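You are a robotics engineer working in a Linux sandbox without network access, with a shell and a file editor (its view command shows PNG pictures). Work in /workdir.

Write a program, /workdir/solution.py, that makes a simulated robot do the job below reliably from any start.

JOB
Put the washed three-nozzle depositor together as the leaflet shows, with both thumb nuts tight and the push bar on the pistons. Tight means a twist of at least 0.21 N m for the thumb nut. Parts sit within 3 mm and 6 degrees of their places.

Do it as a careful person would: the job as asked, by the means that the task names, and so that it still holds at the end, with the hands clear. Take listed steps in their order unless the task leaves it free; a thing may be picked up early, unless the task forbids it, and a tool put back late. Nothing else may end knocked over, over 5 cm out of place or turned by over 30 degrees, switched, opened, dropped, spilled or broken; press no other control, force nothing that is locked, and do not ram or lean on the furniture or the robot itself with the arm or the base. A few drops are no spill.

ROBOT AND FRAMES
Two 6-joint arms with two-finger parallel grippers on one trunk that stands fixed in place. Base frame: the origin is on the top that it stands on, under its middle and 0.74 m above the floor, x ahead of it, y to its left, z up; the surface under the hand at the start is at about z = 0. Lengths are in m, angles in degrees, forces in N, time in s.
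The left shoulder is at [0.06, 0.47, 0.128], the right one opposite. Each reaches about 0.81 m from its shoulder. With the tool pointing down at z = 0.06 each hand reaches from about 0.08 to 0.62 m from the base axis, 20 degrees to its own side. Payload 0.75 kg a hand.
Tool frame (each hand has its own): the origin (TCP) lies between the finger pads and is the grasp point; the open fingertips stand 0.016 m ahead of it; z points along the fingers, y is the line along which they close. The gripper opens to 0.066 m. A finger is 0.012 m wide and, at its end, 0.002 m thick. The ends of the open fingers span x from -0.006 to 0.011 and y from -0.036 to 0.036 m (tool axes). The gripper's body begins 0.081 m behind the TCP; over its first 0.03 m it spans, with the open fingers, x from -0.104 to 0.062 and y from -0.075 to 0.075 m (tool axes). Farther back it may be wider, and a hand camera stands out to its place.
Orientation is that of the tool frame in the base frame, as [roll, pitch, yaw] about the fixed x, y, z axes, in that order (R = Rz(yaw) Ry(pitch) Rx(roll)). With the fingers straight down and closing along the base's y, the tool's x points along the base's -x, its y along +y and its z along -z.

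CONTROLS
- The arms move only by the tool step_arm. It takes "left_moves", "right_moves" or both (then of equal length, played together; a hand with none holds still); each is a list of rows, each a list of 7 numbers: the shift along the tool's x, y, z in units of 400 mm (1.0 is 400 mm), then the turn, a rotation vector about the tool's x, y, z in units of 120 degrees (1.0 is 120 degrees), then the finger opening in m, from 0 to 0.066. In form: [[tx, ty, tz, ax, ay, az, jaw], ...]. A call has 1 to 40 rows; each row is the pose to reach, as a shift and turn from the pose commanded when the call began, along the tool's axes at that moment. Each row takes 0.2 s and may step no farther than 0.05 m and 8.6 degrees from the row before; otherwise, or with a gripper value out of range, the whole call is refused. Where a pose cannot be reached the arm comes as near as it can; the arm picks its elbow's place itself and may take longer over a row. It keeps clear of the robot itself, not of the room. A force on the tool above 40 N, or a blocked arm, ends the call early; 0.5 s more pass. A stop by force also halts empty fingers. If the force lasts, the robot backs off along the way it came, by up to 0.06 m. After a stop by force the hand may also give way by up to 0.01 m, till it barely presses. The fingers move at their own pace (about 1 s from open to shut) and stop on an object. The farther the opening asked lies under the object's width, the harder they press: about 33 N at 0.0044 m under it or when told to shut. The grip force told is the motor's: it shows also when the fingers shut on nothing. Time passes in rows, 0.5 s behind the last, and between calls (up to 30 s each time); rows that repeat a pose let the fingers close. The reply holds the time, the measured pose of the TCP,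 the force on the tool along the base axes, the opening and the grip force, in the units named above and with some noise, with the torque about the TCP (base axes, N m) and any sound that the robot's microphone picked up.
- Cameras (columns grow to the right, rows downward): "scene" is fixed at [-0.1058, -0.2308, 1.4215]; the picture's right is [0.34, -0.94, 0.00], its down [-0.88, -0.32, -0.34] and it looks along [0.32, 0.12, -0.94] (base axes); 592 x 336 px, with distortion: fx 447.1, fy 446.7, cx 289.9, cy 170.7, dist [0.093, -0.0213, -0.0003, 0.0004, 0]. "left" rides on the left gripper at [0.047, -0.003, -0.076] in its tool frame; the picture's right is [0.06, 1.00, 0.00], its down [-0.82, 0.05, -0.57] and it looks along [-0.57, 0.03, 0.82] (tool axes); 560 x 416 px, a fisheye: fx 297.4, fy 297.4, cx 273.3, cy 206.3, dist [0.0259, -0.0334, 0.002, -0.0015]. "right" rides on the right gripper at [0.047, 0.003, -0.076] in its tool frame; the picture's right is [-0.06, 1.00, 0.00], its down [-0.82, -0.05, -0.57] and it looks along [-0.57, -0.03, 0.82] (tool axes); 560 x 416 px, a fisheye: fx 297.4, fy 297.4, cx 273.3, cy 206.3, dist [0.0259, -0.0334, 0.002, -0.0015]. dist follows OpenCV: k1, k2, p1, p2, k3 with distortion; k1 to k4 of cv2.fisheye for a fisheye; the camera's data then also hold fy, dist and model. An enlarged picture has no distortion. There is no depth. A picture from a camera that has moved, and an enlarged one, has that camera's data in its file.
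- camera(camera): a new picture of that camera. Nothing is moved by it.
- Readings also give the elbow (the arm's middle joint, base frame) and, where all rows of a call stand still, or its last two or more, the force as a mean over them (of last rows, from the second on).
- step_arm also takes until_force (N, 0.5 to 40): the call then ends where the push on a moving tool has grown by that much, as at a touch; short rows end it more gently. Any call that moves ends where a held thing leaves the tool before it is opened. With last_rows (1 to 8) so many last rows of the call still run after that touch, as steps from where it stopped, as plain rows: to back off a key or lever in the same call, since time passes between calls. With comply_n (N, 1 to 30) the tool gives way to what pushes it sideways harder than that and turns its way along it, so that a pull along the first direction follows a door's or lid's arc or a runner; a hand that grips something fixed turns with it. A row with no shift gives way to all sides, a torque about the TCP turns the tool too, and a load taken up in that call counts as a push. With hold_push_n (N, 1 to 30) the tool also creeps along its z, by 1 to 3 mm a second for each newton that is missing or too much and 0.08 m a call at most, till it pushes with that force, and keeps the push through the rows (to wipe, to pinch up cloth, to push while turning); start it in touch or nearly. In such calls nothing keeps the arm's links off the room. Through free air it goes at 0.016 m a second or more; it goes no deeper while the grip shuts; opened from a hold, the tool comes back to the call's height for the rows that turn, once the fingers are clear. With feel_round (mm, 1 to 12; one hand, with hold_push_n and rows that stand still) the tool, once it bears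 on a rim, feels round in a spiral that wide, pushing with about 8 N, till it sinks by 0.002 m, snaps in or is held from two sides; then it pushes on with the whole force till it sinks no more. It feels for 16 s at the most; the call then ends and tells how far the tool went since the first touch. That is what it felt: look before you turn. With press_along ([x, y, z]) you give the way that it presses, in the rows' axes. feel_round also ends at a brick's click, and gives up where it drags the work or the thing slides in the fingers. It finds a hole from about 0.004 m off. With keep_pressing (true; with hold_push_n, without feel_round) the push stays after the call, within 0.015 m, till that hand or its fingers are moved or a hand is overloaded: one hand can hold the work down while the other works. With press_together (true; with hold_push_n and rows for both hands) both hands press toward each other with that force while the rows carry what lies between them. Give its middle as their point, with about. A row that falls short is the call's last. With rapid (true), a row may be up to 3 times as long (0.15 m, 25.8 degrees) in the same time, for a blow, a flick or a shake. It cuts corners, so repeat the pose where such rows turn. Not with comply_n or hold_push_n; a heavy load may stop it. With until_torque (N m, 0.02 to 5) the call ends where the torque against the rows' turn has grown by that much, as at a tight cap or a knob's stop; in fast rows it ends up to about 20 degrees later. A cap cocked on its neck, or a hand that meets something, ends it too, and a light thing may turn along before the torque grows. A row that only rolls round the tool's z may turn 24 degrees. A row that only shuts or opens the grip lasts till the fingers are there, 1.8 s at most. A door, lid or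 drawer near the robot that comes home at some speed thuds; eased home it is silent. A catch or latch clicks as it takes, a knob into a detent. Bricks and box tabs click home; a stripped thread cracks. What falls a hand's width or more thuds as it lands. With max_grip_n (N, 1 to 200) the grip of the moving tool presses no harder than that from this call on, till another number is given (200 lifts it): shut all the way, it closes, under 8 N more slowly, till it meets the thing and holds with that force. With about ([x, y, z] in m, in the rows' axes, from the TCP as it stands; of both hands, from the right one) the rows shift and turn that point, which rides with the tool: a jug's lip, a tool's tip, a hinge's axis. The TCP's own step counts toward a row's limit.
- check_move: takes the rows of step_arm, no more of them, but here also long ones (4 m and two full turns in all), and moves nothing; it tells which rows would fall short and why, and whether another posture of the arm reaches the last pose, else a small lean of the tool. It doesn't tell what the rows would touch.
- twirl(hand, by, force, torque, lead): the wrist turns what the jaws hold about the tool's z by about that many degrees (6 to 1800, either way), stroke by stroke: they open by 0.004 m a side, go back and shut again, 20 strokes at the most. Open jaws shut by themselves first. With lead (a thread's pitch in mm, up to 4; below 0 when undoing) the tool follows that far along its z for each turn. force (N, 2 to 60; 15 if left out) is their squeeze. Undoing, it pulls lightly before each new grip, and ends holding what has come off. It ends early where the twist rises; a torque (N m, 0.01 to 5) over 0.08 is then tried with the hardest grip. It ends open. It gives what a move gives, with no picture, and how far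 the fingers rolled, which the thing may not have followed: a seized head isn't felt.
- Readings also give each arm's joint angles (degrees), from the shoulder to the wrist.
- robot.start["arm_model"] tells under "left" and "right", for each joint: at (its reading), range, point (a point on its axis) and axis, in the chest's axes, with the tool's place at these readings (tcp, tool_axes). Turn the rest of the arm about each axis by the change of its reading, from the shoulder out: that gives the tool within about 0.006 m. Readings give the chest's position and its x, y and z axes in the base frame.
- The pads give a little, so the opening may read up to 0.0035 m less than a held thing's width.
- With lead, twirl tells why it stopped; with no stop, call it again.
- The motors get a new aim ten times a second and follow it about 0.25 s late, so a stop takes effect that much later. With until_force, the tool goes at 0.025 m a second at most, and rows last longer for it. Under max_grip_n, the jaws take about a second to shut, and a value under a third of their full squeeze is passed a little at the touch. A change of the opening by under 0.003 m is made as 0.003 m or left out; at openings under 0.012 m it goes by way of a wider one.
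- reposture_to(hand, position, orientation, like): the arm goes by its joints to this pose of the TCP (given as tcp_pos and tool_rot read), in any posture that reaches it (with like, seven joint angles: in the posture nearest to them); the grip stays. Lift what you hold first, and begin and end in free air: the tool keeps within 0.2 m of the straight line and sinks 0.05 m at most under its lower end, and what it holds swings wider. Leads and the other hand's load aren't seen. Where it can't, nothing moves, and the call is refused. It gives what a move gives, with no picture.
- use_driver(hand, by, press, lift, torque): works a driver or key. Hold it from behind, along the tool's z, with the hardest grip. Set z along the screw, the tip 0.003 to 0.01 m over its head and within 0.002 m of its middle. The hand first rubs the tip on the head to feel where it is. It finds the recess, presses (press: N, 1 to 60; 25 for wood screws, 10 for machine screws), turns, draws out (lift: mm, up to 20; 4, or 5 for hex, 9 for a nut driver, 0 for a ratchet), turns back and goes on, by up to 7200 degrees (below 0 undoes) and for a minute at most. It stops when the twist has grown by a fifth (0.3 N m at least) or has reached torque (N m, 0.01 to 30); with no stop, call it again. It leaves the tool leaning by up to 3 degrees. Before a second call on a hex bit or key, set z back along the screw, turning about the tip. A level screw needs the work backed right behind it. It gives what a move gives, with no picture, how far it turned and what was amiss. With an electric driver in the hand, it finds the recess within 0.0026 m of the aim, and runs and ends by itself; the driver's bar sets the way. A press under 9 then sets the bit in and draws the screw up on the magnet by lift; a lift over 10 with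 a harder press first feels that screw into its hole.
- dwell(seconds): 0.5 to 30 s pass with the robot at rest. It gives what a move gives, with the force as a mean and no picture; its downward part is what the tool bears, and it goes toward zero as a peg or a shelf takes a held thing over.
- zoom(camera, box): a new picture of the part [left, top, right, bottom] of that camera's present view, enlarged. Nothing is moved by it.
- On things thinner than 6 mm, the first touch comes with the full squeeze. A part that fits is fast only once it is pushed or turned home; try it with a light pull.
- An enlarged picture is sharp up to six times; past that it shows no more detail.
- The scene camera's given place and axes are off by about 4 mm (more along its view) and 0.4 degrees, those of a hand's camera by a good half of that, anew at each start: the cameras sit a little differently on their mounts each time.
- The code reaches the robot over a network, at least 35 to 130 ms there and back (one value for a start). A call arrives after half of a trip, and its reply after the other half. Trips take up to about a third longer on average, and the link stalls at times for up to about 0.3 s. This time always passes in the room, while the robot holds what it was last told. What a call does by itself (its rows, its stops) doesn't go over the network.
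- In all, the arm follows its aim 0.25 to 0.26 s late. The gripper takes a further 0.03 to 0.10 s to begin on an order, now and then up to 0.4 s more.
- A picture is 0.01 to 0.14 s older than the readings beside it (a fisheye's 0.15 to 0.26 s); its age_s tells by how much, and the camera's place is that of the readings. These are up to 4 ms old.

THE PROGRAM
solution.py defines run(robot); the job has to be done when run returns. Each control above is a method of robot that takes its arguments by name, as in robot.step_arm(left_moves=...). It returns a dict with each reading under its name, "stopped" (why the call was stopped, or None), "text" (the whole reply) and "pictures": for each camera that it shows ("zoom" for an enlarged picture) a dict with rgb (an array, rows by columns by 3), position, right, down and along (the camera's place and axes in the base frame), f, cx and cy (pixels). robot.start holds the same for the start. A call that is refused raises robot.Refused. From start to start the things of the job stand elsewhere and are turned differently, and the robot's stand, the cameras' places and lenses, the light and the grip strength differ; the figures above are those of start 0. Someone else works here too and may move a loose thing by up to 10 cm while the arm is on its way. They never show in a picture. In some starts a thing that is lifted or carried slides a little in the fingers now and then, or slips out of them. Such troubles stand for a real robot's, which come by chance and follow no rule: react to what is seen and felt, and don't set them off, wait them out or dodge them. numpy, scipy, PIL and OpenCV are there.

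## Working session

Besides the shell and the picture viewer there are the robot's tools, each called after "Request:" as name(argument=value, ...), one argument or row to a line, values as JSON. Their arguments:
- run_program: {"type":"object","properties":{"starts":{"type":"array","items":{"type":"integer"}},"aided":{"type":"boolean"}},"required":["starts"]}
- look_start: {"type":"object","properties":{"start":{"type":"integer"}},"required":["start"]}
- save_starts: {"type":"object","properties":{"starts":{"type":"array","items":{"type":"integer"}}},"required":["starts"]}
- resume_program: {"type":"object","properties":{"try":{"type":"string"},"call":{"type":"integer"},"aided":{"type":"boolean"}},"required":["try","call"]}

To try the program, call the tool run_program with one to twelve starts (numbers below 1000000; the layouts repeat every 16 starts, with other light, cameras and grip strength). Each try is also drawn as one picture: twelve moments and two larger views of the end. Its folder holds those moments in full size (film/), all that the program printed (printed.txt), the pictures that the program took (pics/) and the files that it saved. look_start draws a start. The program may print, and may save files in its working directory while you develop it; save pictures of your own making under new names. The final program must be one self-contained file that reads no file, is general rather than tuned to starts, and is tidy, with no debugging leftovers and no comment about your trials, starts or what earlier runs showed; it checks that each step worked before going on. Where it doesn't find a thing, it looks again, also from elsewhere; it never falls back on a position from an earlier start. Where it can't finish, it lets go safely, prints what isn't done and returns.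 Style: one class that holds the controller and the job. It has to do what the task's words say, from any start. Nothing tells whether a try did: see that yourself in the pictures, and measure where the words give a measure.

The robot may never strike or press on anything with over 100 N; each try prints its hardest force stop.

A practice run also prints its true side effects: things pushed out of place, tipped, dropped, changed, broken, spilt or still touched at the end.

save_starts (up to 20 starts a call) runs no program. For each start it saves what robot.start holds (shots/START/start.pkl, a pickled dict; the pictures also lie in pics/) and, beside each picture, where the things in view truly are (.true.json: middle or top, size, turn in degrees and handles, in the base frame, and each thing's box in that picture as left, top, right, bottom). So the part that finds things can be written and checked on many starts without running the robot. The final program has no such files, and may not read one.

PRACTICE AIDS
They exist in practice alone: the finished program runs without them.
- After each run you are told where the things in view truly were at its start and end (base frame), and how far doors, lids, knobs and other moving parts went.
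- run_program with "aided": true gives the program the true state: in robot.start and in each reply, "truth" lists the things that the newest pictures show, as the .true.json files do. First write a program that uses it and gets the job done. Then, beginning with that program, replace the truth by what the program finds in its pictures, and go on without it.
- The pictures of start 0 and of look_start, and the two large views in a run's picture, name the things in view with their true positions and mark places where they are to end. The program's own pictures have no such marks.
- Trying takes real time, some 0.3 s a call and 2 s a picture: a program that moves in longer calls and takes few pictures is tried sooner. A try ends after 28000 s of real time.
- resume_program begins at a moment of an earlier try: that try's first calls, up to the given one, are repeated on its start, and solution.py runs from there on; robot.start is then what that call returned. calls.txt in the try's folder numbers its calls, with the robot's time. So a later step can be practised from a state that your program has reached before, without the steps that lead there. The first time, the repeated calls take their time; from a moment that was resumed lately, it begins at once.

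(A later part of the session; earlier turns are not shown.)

```bash
cd /workdir/dev && cat h_moves.py
```

```text
    # ------------------------------------------------------------ choosing how to move a part

    def place(self, seat):
        return self.where(self.frame) @ seat.pose if seat.on_frame else seat.pose

    def holds(self, thing, T, rise, ignore=(), extra=0.0):
        """For each arm and grip: the cost of holding a part at T, lifting it by rise and backing off, and the tool's pose."""
        grips = GRIPS[thing.form.name]
        tools = T @ spins_of(thing.form)[:, None] @ np.array([grip.tool for grip in grips])
        back = -tools[..., :3, 2] * np.array([grip.back for grip in grips])[:, None]
        out, trapped = np.zeros(3), False
        if self.overhung(thing.form, T):
            out = way_out(tools)
            way = np.concatenate([np.linspace(out / 3, out, 3), np.linspace(out, out + Z * rise, 8)])
            trapped = self.room_for(thing, poses(T[:3, 3] + way, T[:3, :3])).min(axis=0) < 0
        stages = np.stack([poses(tools[..., :3, 3] + shift, tools[..., :3, :3]) for shift in (0, back / 2, back, out + Z * rise / 2, out + Z * rise)])
        costs = []
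        for arm in self.arms:
            q = self.joints(arm, stages)
            cost = np.maximum(strain(q[0]), 0.5 * strain(q).max(axis=0)) + self.bad_luck(tools)
            cost[(np.abs(q - q[0]).max(axis=(0, -1)) > 0.8) | (tools[..., 2, 2] > 0.1) | trapped] = np.inf
            checked = np.zeros(cost.shape, bool)
            while (due := ~checked & np.isfinite(cost) & (cost <= np.sort(cost, axis=0)[:3].max(axis=0))
                   & ~np.take_along_axis(checked, cost.argmin(axis=0)[None], axis=0)).any():
                room = self.clearance(arm, q[:, due], hand_balls(grips[0].opening / MM), extra, ignore).min(axis=0)
                cost[due] += np.where(room.min(axis=-1) < 0.3, np.inf, 0.4 * ((2.5 - room).clip(0) ** 2).sum(axis=-1))
                checked |= due
            costs.append(cost)
        return np.min(costs, axis=1), tools[np.argmin(costs, axis=1), np.arange(len(grips))]

    def bad_luck(self, tools):
        """A cost for tool poses like those in which something has gone wrong."""
        return sum(np.exp(-(((tools - failed) / (0.7, 0.7, 0.7, 0.04)) ** 2).sum(axis=(-2, -1))) for failed in self.mishaps)

    def overhung(self, form, T):
        """Whether a part at T lies under the rack or the frame."""
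        outline = apply(T, form.corners)
        outline[:, 2] = outline[:, 2].max()
        furniture = [(self.where(other), other.form.solids) for other in self.things if other.form in FURNITURE]
        return outline[0, 2] < 0.05 and blocked(outline.mean(axis=0) + Z, outline, furniture).any()

    def stances(self, thing):
        """The poses that a thing may be said to have: some parts are the same either way up."""
        T, form = self.where(thing), thing.form
        flipped = T @ pose(Z * form.height, turn(X * np.pi))
        if not form.round:
            return [T if T[2, 2] > 0 else flipped]
        return [axial_pose(each[:3, 3], each[:3, 2]) for each in ([T, flipped] if form is BARREL else [T])]

    def room_for(self, thing, T):
        """The least gap between the other things and this one, were it at each of the poses T."""
        points = balls_of(thing.form)[:, :3] @ np.swapaxes(T[..., :3, :3], -1, -2) + T[..., None, :3, 3]
        others = [(self.where(other), other.form) for other in self.things if thing not in (other, other.parent)]
        return np.min([gaps(points, *other, 0.06).min(axis=-1) for other in others + [(np.eye(4), MAST), (np.eye(4), BASES)]], axis=0)

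    def rests(self, thing, tilts):
        """Free places on the table for a thing: some between the arms, and one near each."""
        spots = np.array(box(np.arange(0.1, 0.5, 0.025), np.arange(-0.45, 0.41, 0.025), (0,)))
        ways = rests_of(thing.form, tilts)
        candidates = poses(spots[:, None] + ways[:, :3, 3], ways[:, :3, :3])
        room = self.room_for(thing, candidates)
        free = room > 0.025
        crowding = 2 * (0.06 - room.max(axis=1)).clip(0)
        reach = np.array([np.linalg.norm((spots - arm.shoulder)[:, :2], axis=1) for arm in self.arms])
        chosen = []
        for rank, count in ((reach.max(axis=0), 5), (abs(reach[0] - 0.36), 1), (abs(reach[1] - 0.36), 1)):
            for _ in range(count):
                taken = (np.linalg.norm(spots[:, None] - spots[chosen], axis=2) < 0.045).any(axis=1)
                chosen.append(np.where(free.any(axis=1) & ~taken, rank + crowding, np.inf).argmin())
        return [Record(pose=T, entry=0.0, safe=np.inf, on_frame=False, cost=1 - T[2, 2]) for T in candidates[chosen][free[chosen]]]

    def route(self, thing, seat, by_table):
        """The cheapest way to take a thing to its seat, or first to a rest from where it can better be taken there."""
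        form, stances = thing.form, self.stances(thing)
        grips = GRIPS[form.name]
        own = np.array([grip.cost for grip in grips])
        picks = [self.holds(thing, stance, 0.04) for stance in stances]
        picking = np.min([cost for cost, _ in picks], axis=0) + own

        def leg(to, cost, tools, later):
            a, k = np.unravel_index((picking + cost).argmin(), cost.shape)
            s = np.argmin([costs[a, k] for costs, _ in picks])
            return Record(cost=(picking + cost)[a, k] + later, thing=thing, arm=self.arms[a], grip=grips[k],
                          stance=stances[s], tool=picks[s][1][a, k], seat=to, end=tools[a, k])

        seating, tools = self.holds(thing, self.place(seat), seat.entry + 0.02, [thing], 2 * MM)
        feet = np.array([inverse(grip.tool @ self.left.mount)[:3, 3] for grip in grips])
        seating += np.where(feet[:, 1] < -1.3 * feet[:, 2], UNSEEN, 0)
        if form is NUT:
            elbows = np.array([self.joints(arm, each)[:, 2] for arm, each in zip(self.arms, tools)])
            seating += [12 * grip.tilt ** 2 for grip in grips] + (55 * DEG - elbows).clip(0) / (5 * DEG)
        best = leg(seat, seating, tools, 0)
        if by_table and best.cost > picking.min() + seating.min() + RELAY:
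            for rest in self.rests(thing, RESTING_TILTS[form]):
                resting, tools = self.holds(thing, rest.pose, 0.04, [thing])
                later = min((resting + own + seating).min(), 30 + 10 * angle(rest.pose[:3, 2], Z))
                best = min(best, leg(rest, resting, tools, later + rest.cost + RELAY), key=lambda way: way.cost)
        return best

    def push_for(self, thing):
        """The push with the tip of one open finger that gives a part the most headroom; None if there is none."""
        T, best = self.where(thing), None
        heading, tilt, side = np.radians(box(range(0, 360, 10), range(20, 61, 5), (-90, 90))).T
        R, way = about(Z, heading) @ about(Y, -tilt) @ about(Z, side) @ DOWN, about(Z, heading)[..., 0]
        middle = apply(T, Z * thing.form.height / 2)
        touch = middle + way * ((apply(T, thing.form.corners) - middle) @ way.T).min(axis=0)[:, None]
        touch -= (R @ (PAD_MIDDLE, 0, TIP) - R[..., 1] * np.sign(R[:, 2:, 1]) * WIDE_OPEN / 2) * MM
        starts = poses(touch - 0.008 * way, R)
        for arm in self.arms:
            cost = self.bad_luck(starts) + np.zeros(len(R))
            for back, push in [(0.05, -0.008), (0.025, -0.008)] + [(0, push) for push in np.arange(-0.008, 0.06, 0.004)]:
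                tools = poses(touch + push * way - back * R[..., 2], R)
                q = self.joints(arm, tools)
                cost = np.maximum(cost, strain(q))
                k = np.flatnonzero(np.isfinite(cost))
                if not len(k):
                    break
                floor, headroom = (self.room_for(thing, poses(T[:3, 3] + max(push, 0) * way[k] + Z * rise, T[:3, :3])) for rise in (0.004, 0.03))
                cost[k[(floor < 0) | (self.clearance(arm, q[k], hand_balls(WIDE_OPEN), ignore=[thing]).min(axis=1) < 0.8)]] = np.inf
                merit = 300 * headroom + 50 * push - cost[k]
                if push > 0.01 and merit.max() > (best.merit if best else -np.inf):
                    best = Record(merit=merit.max(), arm=arm, start=starts[k[merit.argmax()]], end=tools[k[merit.argmax()]])
        return best

    # ------------------------------------------------------------ picking and placing

    def push_out(self, thing):
        """Push a part that the fingers can't get round into the open."""
        plan = self.push_for(thing)
        if not plan:
            return
        arm, back, self.tried = plan.arm, plan.start @ pose(-Z * 0.05), [plan.start]
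        arm.jaw = WIDE_OPEN * MM
        self.travel(arm, self.joints(arm, back))
        self.look(arm, [], self.where(thing)[:3, 3] + box((-0.1, 0.1), (-0.1, 0.1), (0,)))
        for goal in (plan.start @ pose(-Z * 0.045), plan.start, plan.end, plan.start, back):
            if not self.line(arm, goal, step=0.004):
                self.settle(arm, goal, np.zeros(3), 1.5 * MM, 2)

    @staticmethod
    def following(form, old, new, tool):
        """Where a tool pose goes when the part that it holds goes from old to new, a round part without spinning."""
        R = swing(old[:3, 2], new[:3, 2]) @ old[:3, :3] if form.round else new[:3, :3]
        return pose(new[:3, 3], R) @ inverse(old) @ tool

    def pick(self, plan):
        """Take a thing as planned; False if it lies otherwise than the plan has it."""
        arm, grip, thing = plan.arm, plan.grip, plan.thing
        self.trouble, self.tried = plan.stance[:3, 3], [plan.tool]
        if thing.parent is None:
            self.assume(thing, plan.stance, self.covariance[thing.slot, thing.slot] + self.slacks(thing)[1])
        before = self.where(thing)
        for back in (grip.back + 0.025, grip.back):
            q = self.joints(arm, plan.tool @ pose(-Z * back))
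            if np.isfinite(strain(q)):
                break
        arm.jaw = grip.opening
        self.travel(arm, q)
        if not self.look(arm, [thing])[0]:
            raise Setback(f"the {thing.form.name} is no longer where it was")
        goal = self.following(thing.form, before, self.where(thing), plan.tool)
        if np.linalg.norm(apply(goal, grip.pinch) - apply(plan.tool, grip.pinch)) > 0.012 or angle(goal[:3, 2], plan.tool[:3, 2]) > 9 * DEG:
            return False
        self.line(arm, goal @ pose(-Z * (grip.back - 0.004)))
        self.settle(arm, goal @ pose(-Z * (grip.back - 0.004)), grip.pinch, 2.5 * MM)
        if self.line(arm, goal @ pose(-Z * 0.004)) in (None, SHORT):
            self.settle(arm, goal, grip.pinch, 1.0 * MM)
            self.grip(arm, 0)
        if arm.jaw > 0 or abs(arm.opening - grip.width + 2 * MM) > 4 * MM:
            self.grip(arm, grip.opening)
            self.line(arm, goal @ pose(-Z * grip.back))
            raise Setback(f"the fingers missed the {thing.form.name}")
        arm.held, arm.grasp, thing.grip, thing.stance = thing, arm.opening, grip, plan.stance
        in_hand = squeezed(thing.form, inverse(self.where(arm)) @ self.where(thing), grip)
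        self.assume(thing, in_hand, spread_of(0.3, 0.5), arm)
        self.loosen(thing, 2 * self.slacks(thing)[1])
        return True

    def tool_over(self, plan, height):
        """The tool pose, close to the planned one, that holds the part at a height over its seat."""
        form, planned = plan.thing.form, plan.end @ plan.thing.pose
        target = shifted(self.place(plan.seat), Z * height)
        if not form.round and planned[:3, 0] @ target[:3, 0] < 0:
            target = target @ flat_pose(0, 0, np.pi)
        return self.following(form, planned, target, plan.end)

    def height(self, plan):
        return self.where(plan.thing)[2, 3] - self.place(plan.seat)[2, 3]

    def seat_round(self, thing, margin):
        """The empty seat that a part is in, up to a margin over its entry, if there is one."""
        for seat in self.seats:
            x, y, z = apply(inverse(self.place(seat)), self.where(thing)[:3, 3])
            if seat.form is thing.form and not seat.thing and np.hypot(x, y) < 0.015 and -0.01 < z < seat.entry + margin:
                return seat
        return None

    def look_at_seat(self, arm, seat, things=()):
        """Look at a seat, fit the frame by itself or by its plate, and tell whether these things near it are seen."""
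        self.trouble = self.place(seat)[:3, 3]
        points = [apply(self.where(thing), thing.form.corners) for thing in things]
        points.append(self.place(seat)[:3, 3] + box((-0.04, 0.04), (-0.04, 0.04), (seat.entry,)))
        marks = [self.frame] + [each.thing for each in self.seats if each.form is PLATE and each.thing] if seat.on_frame else []
        seen = self.look(arm, [*marks, *things], np.vstack(points))
        if marks and not any(seen[:len(marks)]):
            raise Setback("the frame doesn't show where it was")
        return all(seen[len(marks):])

    def line_up(self, plan):
        """Bring the held part just over its entry, by looking at both."""
        arm, thing, entry = plan.arm, plan.thing, plan.seat.entry
        for height in (entry + 0.007, entry + 0.004):
            if not self.look_at_seat(arm, plan.seat, [thing]) or angle(self.tool_over(plan, 0)[:3, 2], plan.end[:3, 2]) > 25 * DEG:
                raise Setback(f"the {thing.form.name} isn't held as it was taken")
            self.settle(arm, self.tool_over(plan, height), thing.pose[:3, 3], np.array([1, 1, 2.5]) * MM)

    def lower(self, plan):
        """Take the held part down till it bears. Below its entry it is steered only if nothing else keeps it upright."""
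        arm, entry, form = plan.arm, plan.seat.entry, plan.thing.form
        stalls, sliding, height = 0, np.inf, self.height(plan)
        while stalls < (1 if height < 2 * MM and form is not BAR else 3) and height > -3 * MM:
            step = np.clip(0.3 * min(height, abs(height - entry)), 3.5 * MM, 10 * MM)
            steered = height > entry or form in (PISTON, BAR)
            goal = self.tool_over(plan, height - step) if steered else shifted(self.where(arm), -Z * step)
            if self.line(arm, goal, afresh=False):
                break
            stalls, height = (stalls + 1) * (height - self.height(plan) < 0.8 * MM), self.height(plan)
            sliding = min(sliding, arm.force[2])
            if stalls and arm.force[2] > max(sliding, 4) + 8:
                break

    def feel(self, arm):
        """Feel round with the held part for the hole under it."""
        here = self.where(arm)
        above, below = linkage(arm.shoulder, self.joints(arm, np.stack([here, shifted(here, -0.03 * Z)]))).tool
        down = unit(below[:3, 3] - above[:3, 3]) @ linkage(arm.shoulder, arm.aim).tool[:3, :3]
        self.send(arm, [np.eye(4)] * 3, hold_push_n=8, feel_round=3, press_along=[*map(float, down)])
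        arm.aim = arm.q

    def let_go(self, arm):
        """Open the hand and back it off from what it held."""
        thing, arm.held = arm.held, None
        self.assume(thing, self.where(thing), spread_of(2, 2))
        self.grip(arm, thing.grip.opening)
        self.line(arm, self.where(arm) @ pose(-Z * thing.grip.back))

    def lift(self, arm):
        """Raise the held part clear of what it stood on or in."""
        if self.overhung(arm.held.form, self.where(arm.held)):
            self.line(arm, shifted(self.where(arm), way_out(self.where(arm))))
        seat = self.seat_round(arm.held, 0)
        sunk = self.place(seat)[2, 3] + seat.entry - self.where(arm.held)[2, 3] if seat else 0
        self.line(arm, shifted(self.where(arm), Z * max(0.04, sunk + 0.02)))

    def carry_over(self, plan):
        """Take the held part to just over its seat, first looking from above the frame whether that is still there."""
        arm, seat = plan.arm, plan.seat
        self.lift(arm)
        self.tried = [plan.end]
        goal, balls = self.tool_over(plan, seat.entry + 0.02), self.bulk(arm)
        top = max(apply(self.where(thing), thing.form.corners)[:, 2].max() for thing in self.things if self.frame in (thing, thing.parent))
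        rise = top + 0.01 - (apply(goal, balls[:, :3])[:, 2] - balls[:, 3]).min()
        if seat.on_frame and rise > 0.01:
            self.travel(arm, self.raised(arm, self.joints(arm, goal), goal[2, 3] + rise))
            self.look_at_seat(arm, seat)
        self.travel(arm, self.joints(arm, self.tool_over(plan, seat.entry + 0.02)))
        self.trouble = self.place(seat)[:3, 3]

    def bring(self, plan):
        """Carry the held part to its seat, work it in and let go of it."""
        arm, seat, thing = plan.arm, plan.seat, plan.thing
        away = np.linalg.norm((self.where(thing) - self.place(seat))[:2, 3])
        inside = seat.on_frame and away < 0.008 and self.height(plan) < max(seat.safe, 0.7 * seat.entry)
        if inside:
            self.line(arm, self.tool_over(plan, self.height(plan) + 2 * MM))
            self.lower(plan)
        else:
            self.carry_over(plan)
        for _ in range(0 if inside else 5):
            self.line_up(plan)
            self.lower(plan)
            if self.height(plan) > seat.safe:
                stuck_at = self.height(plan)
                self.feel(arm)
                if thing.form is PISTON and self.height(plan) < stuck_at - 4 * MM:
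                    self.lower(plan)
            if self.height(plan) < seat.safe:
                inside = True
                break
            self.line(arm, shifted(self.where(arm), Z * (seat.entry + 0.015 - self.height(plan))))
            self.loosen(self.frame, self.slacks(self.frame)[1])
        if not inside:
            raise Setback(f"the {thing.form.name} won't go into its place")
        self.let_go(arm)

    def check_rest(self, plan):
        """Look whether a part has stayed where it was set down, and shun the same move from now on."""
        self.mishaps.append(plan.end)
        self.assume(plan.thing, plan.seat.pose, spread_of((2.5, 2.5, 0.3), (0.2, 0.2, 2.5)))
        if not self.look(plan.arm, [plan.thing])[0]:
            raise Setback(f"the {plan.thing.form.name} didn't stay where it was put")

    def check_seat(self, seat, thing, arm=None):
        """Look whether a part sits well in its seat, and note it there if so. One that shows from no side is forgotten."""
        form, seat.thing = thing.form, None
        home = shifted(seat.pose, Z * THREAD * (form is NUT))
        slack = spread_of((3, 3, 1.5) if form is BAR else (0.5, 0.5, 1.5), 1.5 if form in (PISTON, BAR) else 0.7)
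        for widening, arm in zip((1, 1, 9), (arm, None, None)):
            self.assume(thing, home, widening * slack, self.frame)
            self.loosen(self.frame, self.slacks(self.frame)[0])
            arm = arm or self.stand_over(self.place(seat)[:3, 3])
            if arm and self.look_at_seat(arm, seat, [thing]):
                break
        else:
            self.forget(thing)
            raise Setback(f"the {form.name} doesn't show in its place")
        top = apply(inverse(home) @ thing.pose, Z * form.height) - Z * form.height
        if max(np.linalg.norm(top[:2]), top[2]) < min(2 + 0.5 * seat.tries, 4.5) * MM and angle(thing.pose[:3, 2], Z) < 4 * DEG:
            seat.thing = thing
            if form not in (PISTON, BAR):
                self.assume(thing, home, spread_of((0.4, 0.4, 0.1), (0.1, 0.1, 0.3)), self.frame)
        return seat.thing is thing
```

```bash
cd /workdir/dev && cat i_find.py; cat k_run.py
```

```text
    # ------------------------------------------------------------ finding things

    def stand_over(self, point):
        """Have a free hand look down at a point, from another side than of late; gives its arm, or None if neither can."""
        point = np.clip(point, (0.16, -0.42, 0), (0.5, 0.42, 0.15))
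        used = [way for spot, way in self.looks[-30:] if np.linalg.norm((spot - point)[:2]) < 0.05]
        tilt, heading, roll = np.radians(box((2, 15, 30, 42), range(0, 360, 30), range(0, 360, 30))).T
        R = about(Z, heading) @ about(Y, -tilt) @ about(Z, roll - heading) @ DOWN
        tools = poses(point + R[..., 2] * (OVERLOOK - point[2]) / R[:, 2:, 2] - R[..., 0] * 0.047, R)
        cost = 1.5 * tilt ** 2 + 0.3 * np.sin(roll) ** 2 + sum(2 * np.exp(-((R[..., 2] - way) ** 2).sum(axis=1) / 0.12) for way in used)
        best = Record(cost=np.inf, arm=None)
        for arm in [arm for arm in self.arms if not arm.held]:
            q = self.joints(arm, tools)
            total = cost + 0.3 * strain(q) + 0.1 * np.abs(q - arm.q).sum(axis=1) + 0.3 * arm.parked
            few = np.argsort(total)[:100]
            total = total[few] + np.where(self.clearance(arm, q[few], hand_balls(WIDE_OPEN), 0.02).min(axis=1) < 1, np.inf, 0)
            if total.min() < best.cost:
                k = few[total.argmin()]
                best = Record(cost=total.min(), arm=arm, q=q[k], way=R[k, :, 2])
        if best.arm:
            self.looks.append((point, best.way))
            best.arm.jaw = WIDE_OPEN * MM
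            self.travel(best.arm, best.q)
        return best.arm

    def overview(self, arm):
        """A picture of all that the fingers don't hide."""
        return self.view(arm, apply(self.where(arm.camera), 0.3 * np.array(box((-0.72, 0.72), (-1.5, -0.06), (1,)))), 0)

    def sight(self, view):
        """What a view shows that isn't known yet, once the landmarks in it have told where its camera was."""
        arm = view.arm
        self.recall(view)
        for thing in [thing for thing in self.things if thing.form.name in LANDMARKS]:
            self.measure(view, arm, thing, (0,) if self.frame else (0, 0.1 * ARM_ERROR, ARM_ERROR), arm)
        self.measure(view, arm, arm.hand)
        sight = sight_of(view, self.where(arm.camera), [(self.where(arm), arm.hand.form.solids), (np.eye(4), MAST.solids + BASES.solids)])
        for thing in self.things:
            explain(sight, self.where(thing), thing.form)
        return sight

    def scene(self):
        return [(self.where(thing), thing.form) for thing in self.things]

    def missing(self, form):
        return KINDS[form].count - sum(thing.form is form for thing in self.things)

    def study(self, views):
        """Search the views for whatever is missing: large things first, and among the rest always the surest."""
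        for forms, sure in ((DRAINERS, -1), ((LEAFLET, FRAME), 0), (PARTS, 0.6), (PARTS, 0.5), (PARTS, 0)):
            sights, found = [self.sight(view) for view in views if any(map(self.missing, forms))], {}
            while sights:
                for form in forms:
                    if self.missing(form) and form not in found:
                        found[form] = [each for each in search(form, sights, self.scene(), self.rng)[:1] if each.merit > sure]
                if not any(found.values()):
                    break
                best = max(sum(found.values(), []), key=lambda each: each.merit)
                self.adopt(best)
                for sight in sights:
                    explain(sight, best.fit.pose, best.form)
                found = {form: each for form, each in found.items()
                         if not each or gaps(apply(each[0].pose, form.corners), best.pose, best.form, 0.02).min() > 0.01}

    def adopt(self, found):
        form, T = found.form, found.fit.pose
        if form in DRAINERS:
            view = found.sights[0].view
            self.recall(view)
            found.fit.seen_at = self.where(view.arm.camera) @ inverse(found.sights[0].camera) @ found.fit.seen_at
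            self.absorb(view.arm, self.new_thing(form, found.pose, spread_of((20, 20, 0.1), (0.03, 0.03, 5))), found.fit)
        elif form in FURNITURE:
            thing = self.new_thing(form, flat_pose(*T[:2, 3], yaw_of(T)), spread_of((2, 2, 0.1), (0.03, 0.03, 1)))
            self.frame = thing if form is FRAME else self.frame
        else:
            self.new_thing(form, T, spread_of(2, 4) if found.free else spread_of((1.5, 1.5, 0.5), (0.2, 0.2, 1.5)))

    def review(self, views, thing):
        """If a large thing doesn't show where it was, search for it nearby."""
        supports = []
        for view in views:
            self.recall(view)
            supports.append(self.measure(view, view.arm, thing, self.slacks(thing)))
        if not any(supports) or max(filter(None, supports)) > SEEN:
            return
        self.things.remove(thing)
        found = search(thing.form, [self.sight(view) for view in views], self.scene(), self.rng)
        self.things.append(thing)
        if found and found[0].fit.support > SEEN and np.linalg.norm((found[0].fit.pose - thing.pose)[:2, 3]) < 0.15:
            T = found[0].fit.pose
            turned_round = thing.form is FRAME and T[:3, 0] @ thing.pose[:3, 0] < 0
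            self.assume(thing, flat_pose(*T[:2, 3], yaw_of(T) + np.pi * turned_round), spread_of((3, 3, 0.1), (0.03, 0.03, 1.5)))

    def survey(self, near=None):
        """Look round afresh near a point, and over the whole table while that leaves something missing."""
        views = []
        for spots in [SPOTS if near is None else [near[:2]] * 3, SPOTS, SPOTS]:
            views += [self.overview(arm) for arm in (self.stand_over((x, y, 0.02)) for x, y in spots) if arm]
            for thing in [thing for thing in self.things if thing.form.name not in LANDMARKS and thing.parent is None]:
                if spots is SPOTS or thing.form in PARTS and np.linalg.norm(self.where(thing)[:2, 3] - spots[0]) < 0.15:
                    self.forget(thing)
            for thing in [thing for thing in self.things if thing.form in FURNITURE]:
                self.review(views, thing)
            self.study(views)
            self.rest()
            if not any(map(self.missing, KINDS)):
                return
        if not self.frame:
            raise Setback("the frame can't be found")
        if self.missing(NUT):
            self.search_shade(views)

    def search_shade(self, views):
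        """In deep shade, as under the rack, a nut shows its colour but no edges."""
        for found in colour_search(NUT, [self.sight(view) for view in views], self.scene(), self.rng):
            if found.pose[2, 2] > 0.999 and found.fill > (0.2 if self.overhung(NUT, found.pose) else 0.55):
                self.new_thing(NUT, found.pose, spread_of(3, 4))
                break
        self.rest()

    def find_tilt(self, view, arm, nut):
        """A nut's outline is much the same at any tilt, so it is tried at many."""
        camera, T, _ = self.seen_from(arm, nut)
        sights, middle = [Record(view=view, camera=camera, bodies=self.bodies(arm, nut))], apply(T, Z * NUT_MIDDLE)
        guesses = [T] + [pose(middle, turn(Z * heading) @ turn(Y * tilt * DEG)) @ pose(-Z * NUT_MIDDLE)
                         for tilt, count in ((0, 1), (25, 6), (50, 9), (80, 12), (115, 9), (150, 5), (180, 1))
                         for heading in np.arange(count) * 2 * np.pi / count]
        best = Record(support=0, pose=T)
        for guess in guesses:
            to_origin = carried(middle, guess[:3, 3])
            found = fit(sights, guess, to_origin @ spread_of(2.5, 8) @ to_origin.T, NUT, self.rng)
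            if found and found.support > best.support:
                best = found
        if best.support > WELL_SEEN:
            self.assume(nut, axial_pose(best.pose[:3, 3], best.pose[:3, 2]), spread_of(1, 1.5))


def run(robot):
    DepositorJob(robot).assemble()
```

```bash
cd /workdir/dev && cat j_job.py
```

```text
    # ------------------------------------------------------------ the frame

    def stud_costs(self, T):
        """For frame poses T: how hard it is for each arm to turn a nut on each stud."""
        tops = np.stack([(T @ (x * MM, 0, 0.172, 1))[..., :3] for x in STUDS], axis=-2)
        q = np.stack([self.joints(arm, poses(tops, DOWN)) for arm in self.arms])
        near_trunk = ((0.19 - np.linalg.norm(tops[..., :2], axis=-1)).clip(0) / 0.04) ** 2
        return 2 * strain(q * (1, 1, 1, 1, 1, 0)) + near_trunk

    def awkwardness(self, T):
        """For frame poses T: a cost of putting on the nuts, which lie on the left, and the plate and bar, on the right."""
        left, right = self.stud_costs(T)
        cost = np.minimum(left, right + 0.4).sum(axis=-1)
        for form, height in ((PLATE, 0.175), (BAR, 0.215)):
            grips = GRIPS[form.name]
            tools = T[:, None, None] @ pose(Z * height) @ spins_of(form)[:, None] @ np.array([grip.tool for grip in grips])
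            left, right = [(strain(self.joints(arm, tools)) + [grip.cost for grip in grips]).min(axis=(1, 2)) for arm in self.arms]
            cost += np.minimum(left + 2 * RELAY, right)
        return np.minimum(cost, 100)

    def frame_move(self):
        """A plan to slide the frame to where the hands can work on it with ease; None if it had better stay."""
        T, grips = self.where(self.frame), GRIPS[FRAME.name]
        start = np.array([*T[:2, 3], yaw_of(T)])
        goals = np.array(box(np.arange(0.18, 0.35, 0.015), np.arange(-0.02, 0.09, 0.015), start[2] + np.radians(np.arange(-100, 101, 10))))

        def flat(rows):
            return poses(rows * (1, 1, 0), about(Z, rows[..., 2]))

        costs = self.awkwardness(flat(goals)) + 0.8 + np.abs(goals - start) @ (2, 2, 0.4)
        own = np.array([grip.cost for grip in grips])
        least, best = self.awkwardness(T[None])[0], None
        for k in np.argsort(costs)[:400]:
            if costs[k] >= least:
                break
            path = flat(np.linspace(start, goals[k], 8))
            room = self.room_for(self.frame, path)
            if room.min() < min(room[0], 0.012) or room[-1] < 0.015:
                continue
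            tools = path[:, None, None] @ spins_of(FRAME)[:, None] @ np.array([grip.tool for grip in grips])
            for arm in self.arms:
                q = self.joints(arm, tools)
                cost = costs[k] + 30 * max(0.04 - room[-1], 0) + 0.3 * strain(q).max(axis=0) + own + self.bad_luck(tools[0])
                cost[(np.abs(np.diff(q, axis=0)).max(axis=(0, -1)) > 0.6) | (np.abs(q[..., 5]).max(axis=0) > 140 * DEG)] = np.inf
                fine = cost < least
                if fine.any():
                    cost[fine] += np.where(self.clearance(arm, q[0, fine], hand_balls(WIDE_OPEN)).min(axis=-1) < 0.8, np.inf, 0)
                spin, g = np.unravel_index(cost.argmin(), cost.shape)
                if cost[spin, g] < least:
                    least, best = cost[spin, g], Record(thing=self.frame, arm=arm, grip=grips[g], stance=T, tool=tools[0, spin, g],
                                                        end=tools[-1, spin, g], seat=Record(pose=path[-1], on_frame=False))
        return best

    def slide_frame(self, plan):
        """Ease the frame's weight and slide it. It twists in the fingers, so it is looked at and the hand goes on."""
        arm, frame, nominal = plan.arm, self.frame, self.frame.pose
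        self.line(arm, shifted(self.where(arm), Z * 0.008))
        for _ in range(3):
            if self.line(arm, self.tool_over(plan, 0.008), step=0.004):
                break
            to_origin = carried(plan.grip.pinch, frame.pose[:3, 3])
            upright = self.where(arm)[2, :3]
            twist = spread_of((10, 2, 3), 1.5)
            twist[3:, 3:] += np.outer(upright, upright) * (12 * DEG) ** 2
            self.loosen(frame, to_origin @ twist @ to_origin.T)
            self.look(arm, [frame])
            miss = step_between(self.where(frame), self.where(frame) @ inverse(frame.pose) @ inverse(self.where(arm))
                                @ self.tool_over(plan, 0) @ frame.pose)
            if np.linalg.norm(miss[:2]) < 0.006 and abs(miss[5]) < 4 * DEG:
                break
        T = self.where(frame)
        T = flat_pose(*T[:2, 3], yaw_of(T))
        self.line(arm, shifted(self.where(arm), -Z * 0.008))
        self.line(arm, T @ inverse(nominal))
        self.let_go(arm)
        self.assume(frame, T, spread_of((3, 3, 0.1), (0.03, 0.03, 3)))
        if not self.look(arm, [frame])[0]:
            raise Setback("the frame isn't where it was put")

    def set_frame(self):
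        for _ in range(4):
            plan = self.frame_move()
            if plan is None:
                return
            if self.pick(plan):
                self.slide_frame(plan)

    # ------------------------------------------------------------ the nuts

    def roll(self, arm, by, step=23 * DEG, axis=0.0, lead=0.0, **options):
        """Turn the wrist about a line along the tool's z, at x = axis, advancing by lead for each turn."""
        while abs(by) > 1e-6:
            part = np.clip(by, -min(170 * DEG, 39 * step), min(170 * DEG, 39 * step))
            angles = np.linspace(0, part, 2 + int(abs(part) / step))[1:]
            stopped = self.send(arm, poses(X * axis + Z * lead * angles[:, None] / (2 * np.pi), about(Z, angles)) @ pose(-X * axis), **options)
            if stopped:
                return stopped
            by -= part
        return None

    def reach_nut(self, seat):
        """Put the open fingers of the better arm round a nut; gives the arm and the wrist's free range."""
        nut, side = seat.thing, int(seat.pose[0, 3] > 0)
        arm = self.arms[np.argmin(self.stud_costs(self.where(self.frame))[:, side])]
        self.trouble = self.where(nut)[:3, 3]
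        rolls = np.radians(np.arange(-160, 161, 10))
        q = np.tile(self.joints(arm, pose(self.place(seat)[:3, 3] + Z * NUT_GRIP, DOWN)), (len(rolls), 1))
        q[:, 5] = rolls
        below = [thing for thing in self.things if self.frame in (thing, thing.parent)]
        free = np.isfinite(strain(q)) & (self.clearance(arm, q, hand_balls(44), ignore=below).min(axis=1) > 0.5)
        runs = np.flatnonzero(np.diff(np.r_[False, free, False])).reshape(-1, 2) - (0, 1)
        if not len(runs) or np.diff(runs).max() < 6:
            raise Setback("a stud is out of reach")
        first, last = rolls[runs[np.diff(runs).argmax()]]
        q = self.joints(arm, pose(self.where(nut)[:3, 3] + Z * (NUT_GRIP + 0.028), DOWN))
        arm.jaw = 44 * MM
        self.travel(arm, np.r_[q[:5], first].clip(LOWEST, HIGHEST))
        self.centre_on(arm, seat, 0, 0.02, 2 * MM)
        self.line(arm, shifted(self.where(arm), -Z * 0.018))
        return arm, first, last

    def centre_on(self, arm, seat, axis, above, tolerance):
        """Look at the frame, which creeps while the nuts are turned, and set the hand upright over a nut."""
        self.loosen(self.frame, self.slacks(self.frame)[0])
        self.look_at_seat(arm, seat)
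        R = self.where(arm)[:3, :3]
        goal = pose(self.where(seat.thing)[:3, 3] + Z * (NUT_GRIP + above), swing(R[:, 2], -Z) @ R) @ pose(-X * axis)
        self.line(arm, goal)
        self.settle(arm, goal, np.zeros(3), np.array([1, 1, 1.6]) * tolerance)

    def stroke(self, arm, seat, first, by, force, **options):
        """Take a nut anew at that roll of the wrist and turn it down; gives why the turn ended early, if it did."""
        nut, axis = seat.thing, (PAD_MIDDLE if force > 10 else 1.5) * MM
        self.grip(arm, 40 * MM)
        self.roll(arm, first - arm.aim[5])
        self.centre_on(arm, seat, axis, 0, 0.7 * MM)
        self.grip(arm, 0, force)
        if not 24 * MM < arm.opening < 32 * MM:
            raise Setback("the fingers missed a thumb nut")
        before = arm.q[5]
        stopped = self.roll(arm, by, axis=axis, lead=PITCH, **options)
        nut.pose[2, 3] = max(nut.pose[2, 3] - 0.985 * PITCH * (arm.q[5] - before) / (2 * np.pi), seat.pose[2, 3])
        return stopped

    def leave_nut(self, arm):
        self.grip(arm, 44 * MM)
        self.line(arm, shifted(self.where(arm), Z * 0.028))

    def run_down(self, seat):
        """Turn a nut, by count, till just short of the plate, which one nut alone would tip up."""
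        arm, first, last = self.reach_nut(seat)
        near_enough = 0.1 * MM
        while (gap := seat.thing.pose[2, 3] - seat.pose[2, 3] - 0.4 * MM) > near_enough:
            if self.stroke(arm, seat, first, min(last - first, gap / PITCH * 2 * np.pi), 10, until_torque=0.15):
                near_enough += 0.7 * MM
        self.leave_nut(arm)

    def tighten(self, seat, twist):
        """Turn a nut on till the wrist, which adds its own friction, reads that twist, or a little less if the fingers keep slipping."""
        arm, first, last = self.reach_nut(seat)
        by, enough = min(last - first - 30 * DEG, 150 * DEG), twist
        for _ in range(int(6 * np.pi / by) + 1):
            if not self.stroke(arm, seat, first, by, 200, step=4 * DEG, until_torque=max(twist - 0.1, 0.1)):
                continue
            peak = 0
            for _ in range(12):
                held = min(arm.twist, self.steady_twist(arm))
                peak = max(peak, held)
                if arm.opening < EMPTY or held < peak - 0.08:
                    break
                if held >= enough:
                    return self.leave_nut(arm)
                self.roll(arm, 2 * DEG, axis=PAD_MIDDLE * MM)
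            enough = max(0.94 * enough, 0.85 * twist)
        self.leave_nut(arm)
        raise Setback("a thumb nut doesn't come tight")

    def steady_twist(self, arm):
        self.rest()
        return arm.twist

    # ------------------------------------------------------------ the job

    def next_move(self, form, empty):
        """The part to take next and its seat: first any that is on the frame, else for the seat farthest from the parts."""
        things = [thing for thing in self.things if thing.form is form and thing not in [seat.thing for seat in self.seats]]
        if not things:
            raise Setback(f"a {form.name} is missing")
        for thing in things:
            if gaps(apply(self.where(thing), form.corners), self.where(self.frame), FRAME, 0.01).min() < 0.004 or thing.parent:
                return thing, min(empty, key=lambda seat: np.linalg.norm((self.place(seat) - self.where(thing))[:2, 3]))
        side = np.sign(sum(self.where(thing)[1, 3] for thing in things))
        seat = min(empty, key=lambda seat: side * self.place(seat)[1, 3])
        return min(things, key=lambda thing: self.route(thing, seat, False).cost), seat

    def install(self, form):
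        """Fill the seats for one kind of part, and look them over once more."""
        seats = [seat for seat in self.seats if seat.form is form]
        for _ in range(20):
            empty = [seat for seat in seats if not seat.thing]
            if not empty:
                arm = self.stand_over(self.where(self.frame)[:3, 3] + Z * seats[0].pose[2, 3])
                if all(self.check_seat(seat, seat.thing, arm) for seat in seats):
                    return
                continue
            thing, seat = self.next_move(form, empty)
            if thing.parent and self.check_seat(seat, thing):
                continue
            plan = self.route(thing, seat, not thing.parent)
            if not np.isfinite(plan.cost):
                self.trouble, seat.tries = self.where(thing)[:3, 3], seat.tries + bool(thing.parent)
                if not thing.parent:
                    self.push_out(thing)
                raise Setback(f"a {form.name} is out of reach")
            if not self.pick(plan):
                continue
            self.bring(plan)
            if plan.seat is seat:
                seat.tries += 1
                self.check_seat(seat, thing, plan.arm)
            else:
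                self.check_rest(plan)
        raise Setback(f"a {form.name} won't sit right")

    def recover(self):
        """Let things come to rest, free the hands and look round again."""
        self.rest(2)
        for arm in self.arms:
            arm.grasp = arm.opening
            if arm.held and (arm.held is self.frame or arm.opening < EMPTY or self.seat_round(arm.held, -2 * MM)):
                self.trouble = self.where(arm.held)[:3, 3]
                self.let_go(arm)
            elif arm.held:
                self.lift(arm)
                self.survey(self.trouble)
                self.put_aside(arm)
            elif arm.jaw == 0:
                self.leave_nut(arm)
        for thing in self.things:
            if thing.parent is None and (seat := self.seat_round(thing, 0.03)):
                self.assume(thing, seat.pose, spread_of(1, 1), self.frame)
        self.survey(self.trouble)

    def put_aside(self, arm):
        """Set the held part down on the table, if need be at the tilt that it was taken at."""
        thing, index = arm.held, self.arms.index(arm)
        k = GRIPS[thing.form.name].index(thing.grip)
        for tilts in (RESTING_TILTS[thing.form], (round(angle(thing.stance[:3, 2], Z) / DEG),)):
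            options = [(self.holds(thing, rest.pose, 0.04, [thing]), rest) for rest in self.rests(thing, tilts)]
            (cost, tools), rest = min(options, key=lambda option: option[0][0][index, k] + 2 * option[1].cost - 3 * min(option[1].pose[0, 3], 0.2))
            if np.isfinite(cost[index, k]):
                plan = Record(arm=arm, thing=thing, seat=rest, end=tools[index, k])
                self.travel(arm, self.joints(arm, self.tool_over(plan, 0.04)))
                self.lower(plan)
                break
        self.trouble = self.where(thing)[:3, 3]
        self.let_go(arm)

    def persist(self, step):
        """Do a step, taking stock after each setback; False if it fails time and again."""
        for attempt in range(10):
            try:
                if attempt:
                    self.recover()
                step()
                return True
            except (Setback, self.robot.Refused) as setback:
                print(f"Setback: {setback}.")
                self.mishaps, self.tried = self.mishaps + self.tried, []
        return False

    def steps(self):
        first, second = [seat for seat in self.seats if seat.form is NUT]
        return [("finding the parts", self.survey),
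                ("standing the frame within reach", self.set_frame),
                ("the nozzles", lambda: self.install(NOZZLE)),
                ("the barrels", lambda: self.install(BARREL)),
                ("the clamp plate", lambda: self.install(PLATE)),
                ("the thumb nuts", lambda: self.install(NUT)),
                ("running down the first nut", lambda: self.run_down(first)),
                ("running down the second nut", lambda: self.run_down(second)),
                ("snugging the second nut", lambda: self.tighten(second, SNUG)),
                ("tightening the first nut", lambda: self.tighten(first, TIGHT)),
                ("tightening the second nut", lambda: self.tighten(second, TIGHT)),
                ("the pistons", lambda: self.install(PISTON)),
                ("the push bar", lambda: self.install(BAR))]

    def assemble(self):
        steps = self.steps()
        while steps and self.persist(steps[0][1]):
            steps.pop(0)
        self.persist(self.stand_clear)
        print("Not done: " + ", ".join(name for name, _ in steps) + "." if steps else "The depositor is put together.")

    def stand_clear(self):
        if any(arm.jaw == 0 for arm in self.arms):
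            raise Setback("a hand is still shut")
        for arm in self.arms:
            self.park(arm)
```

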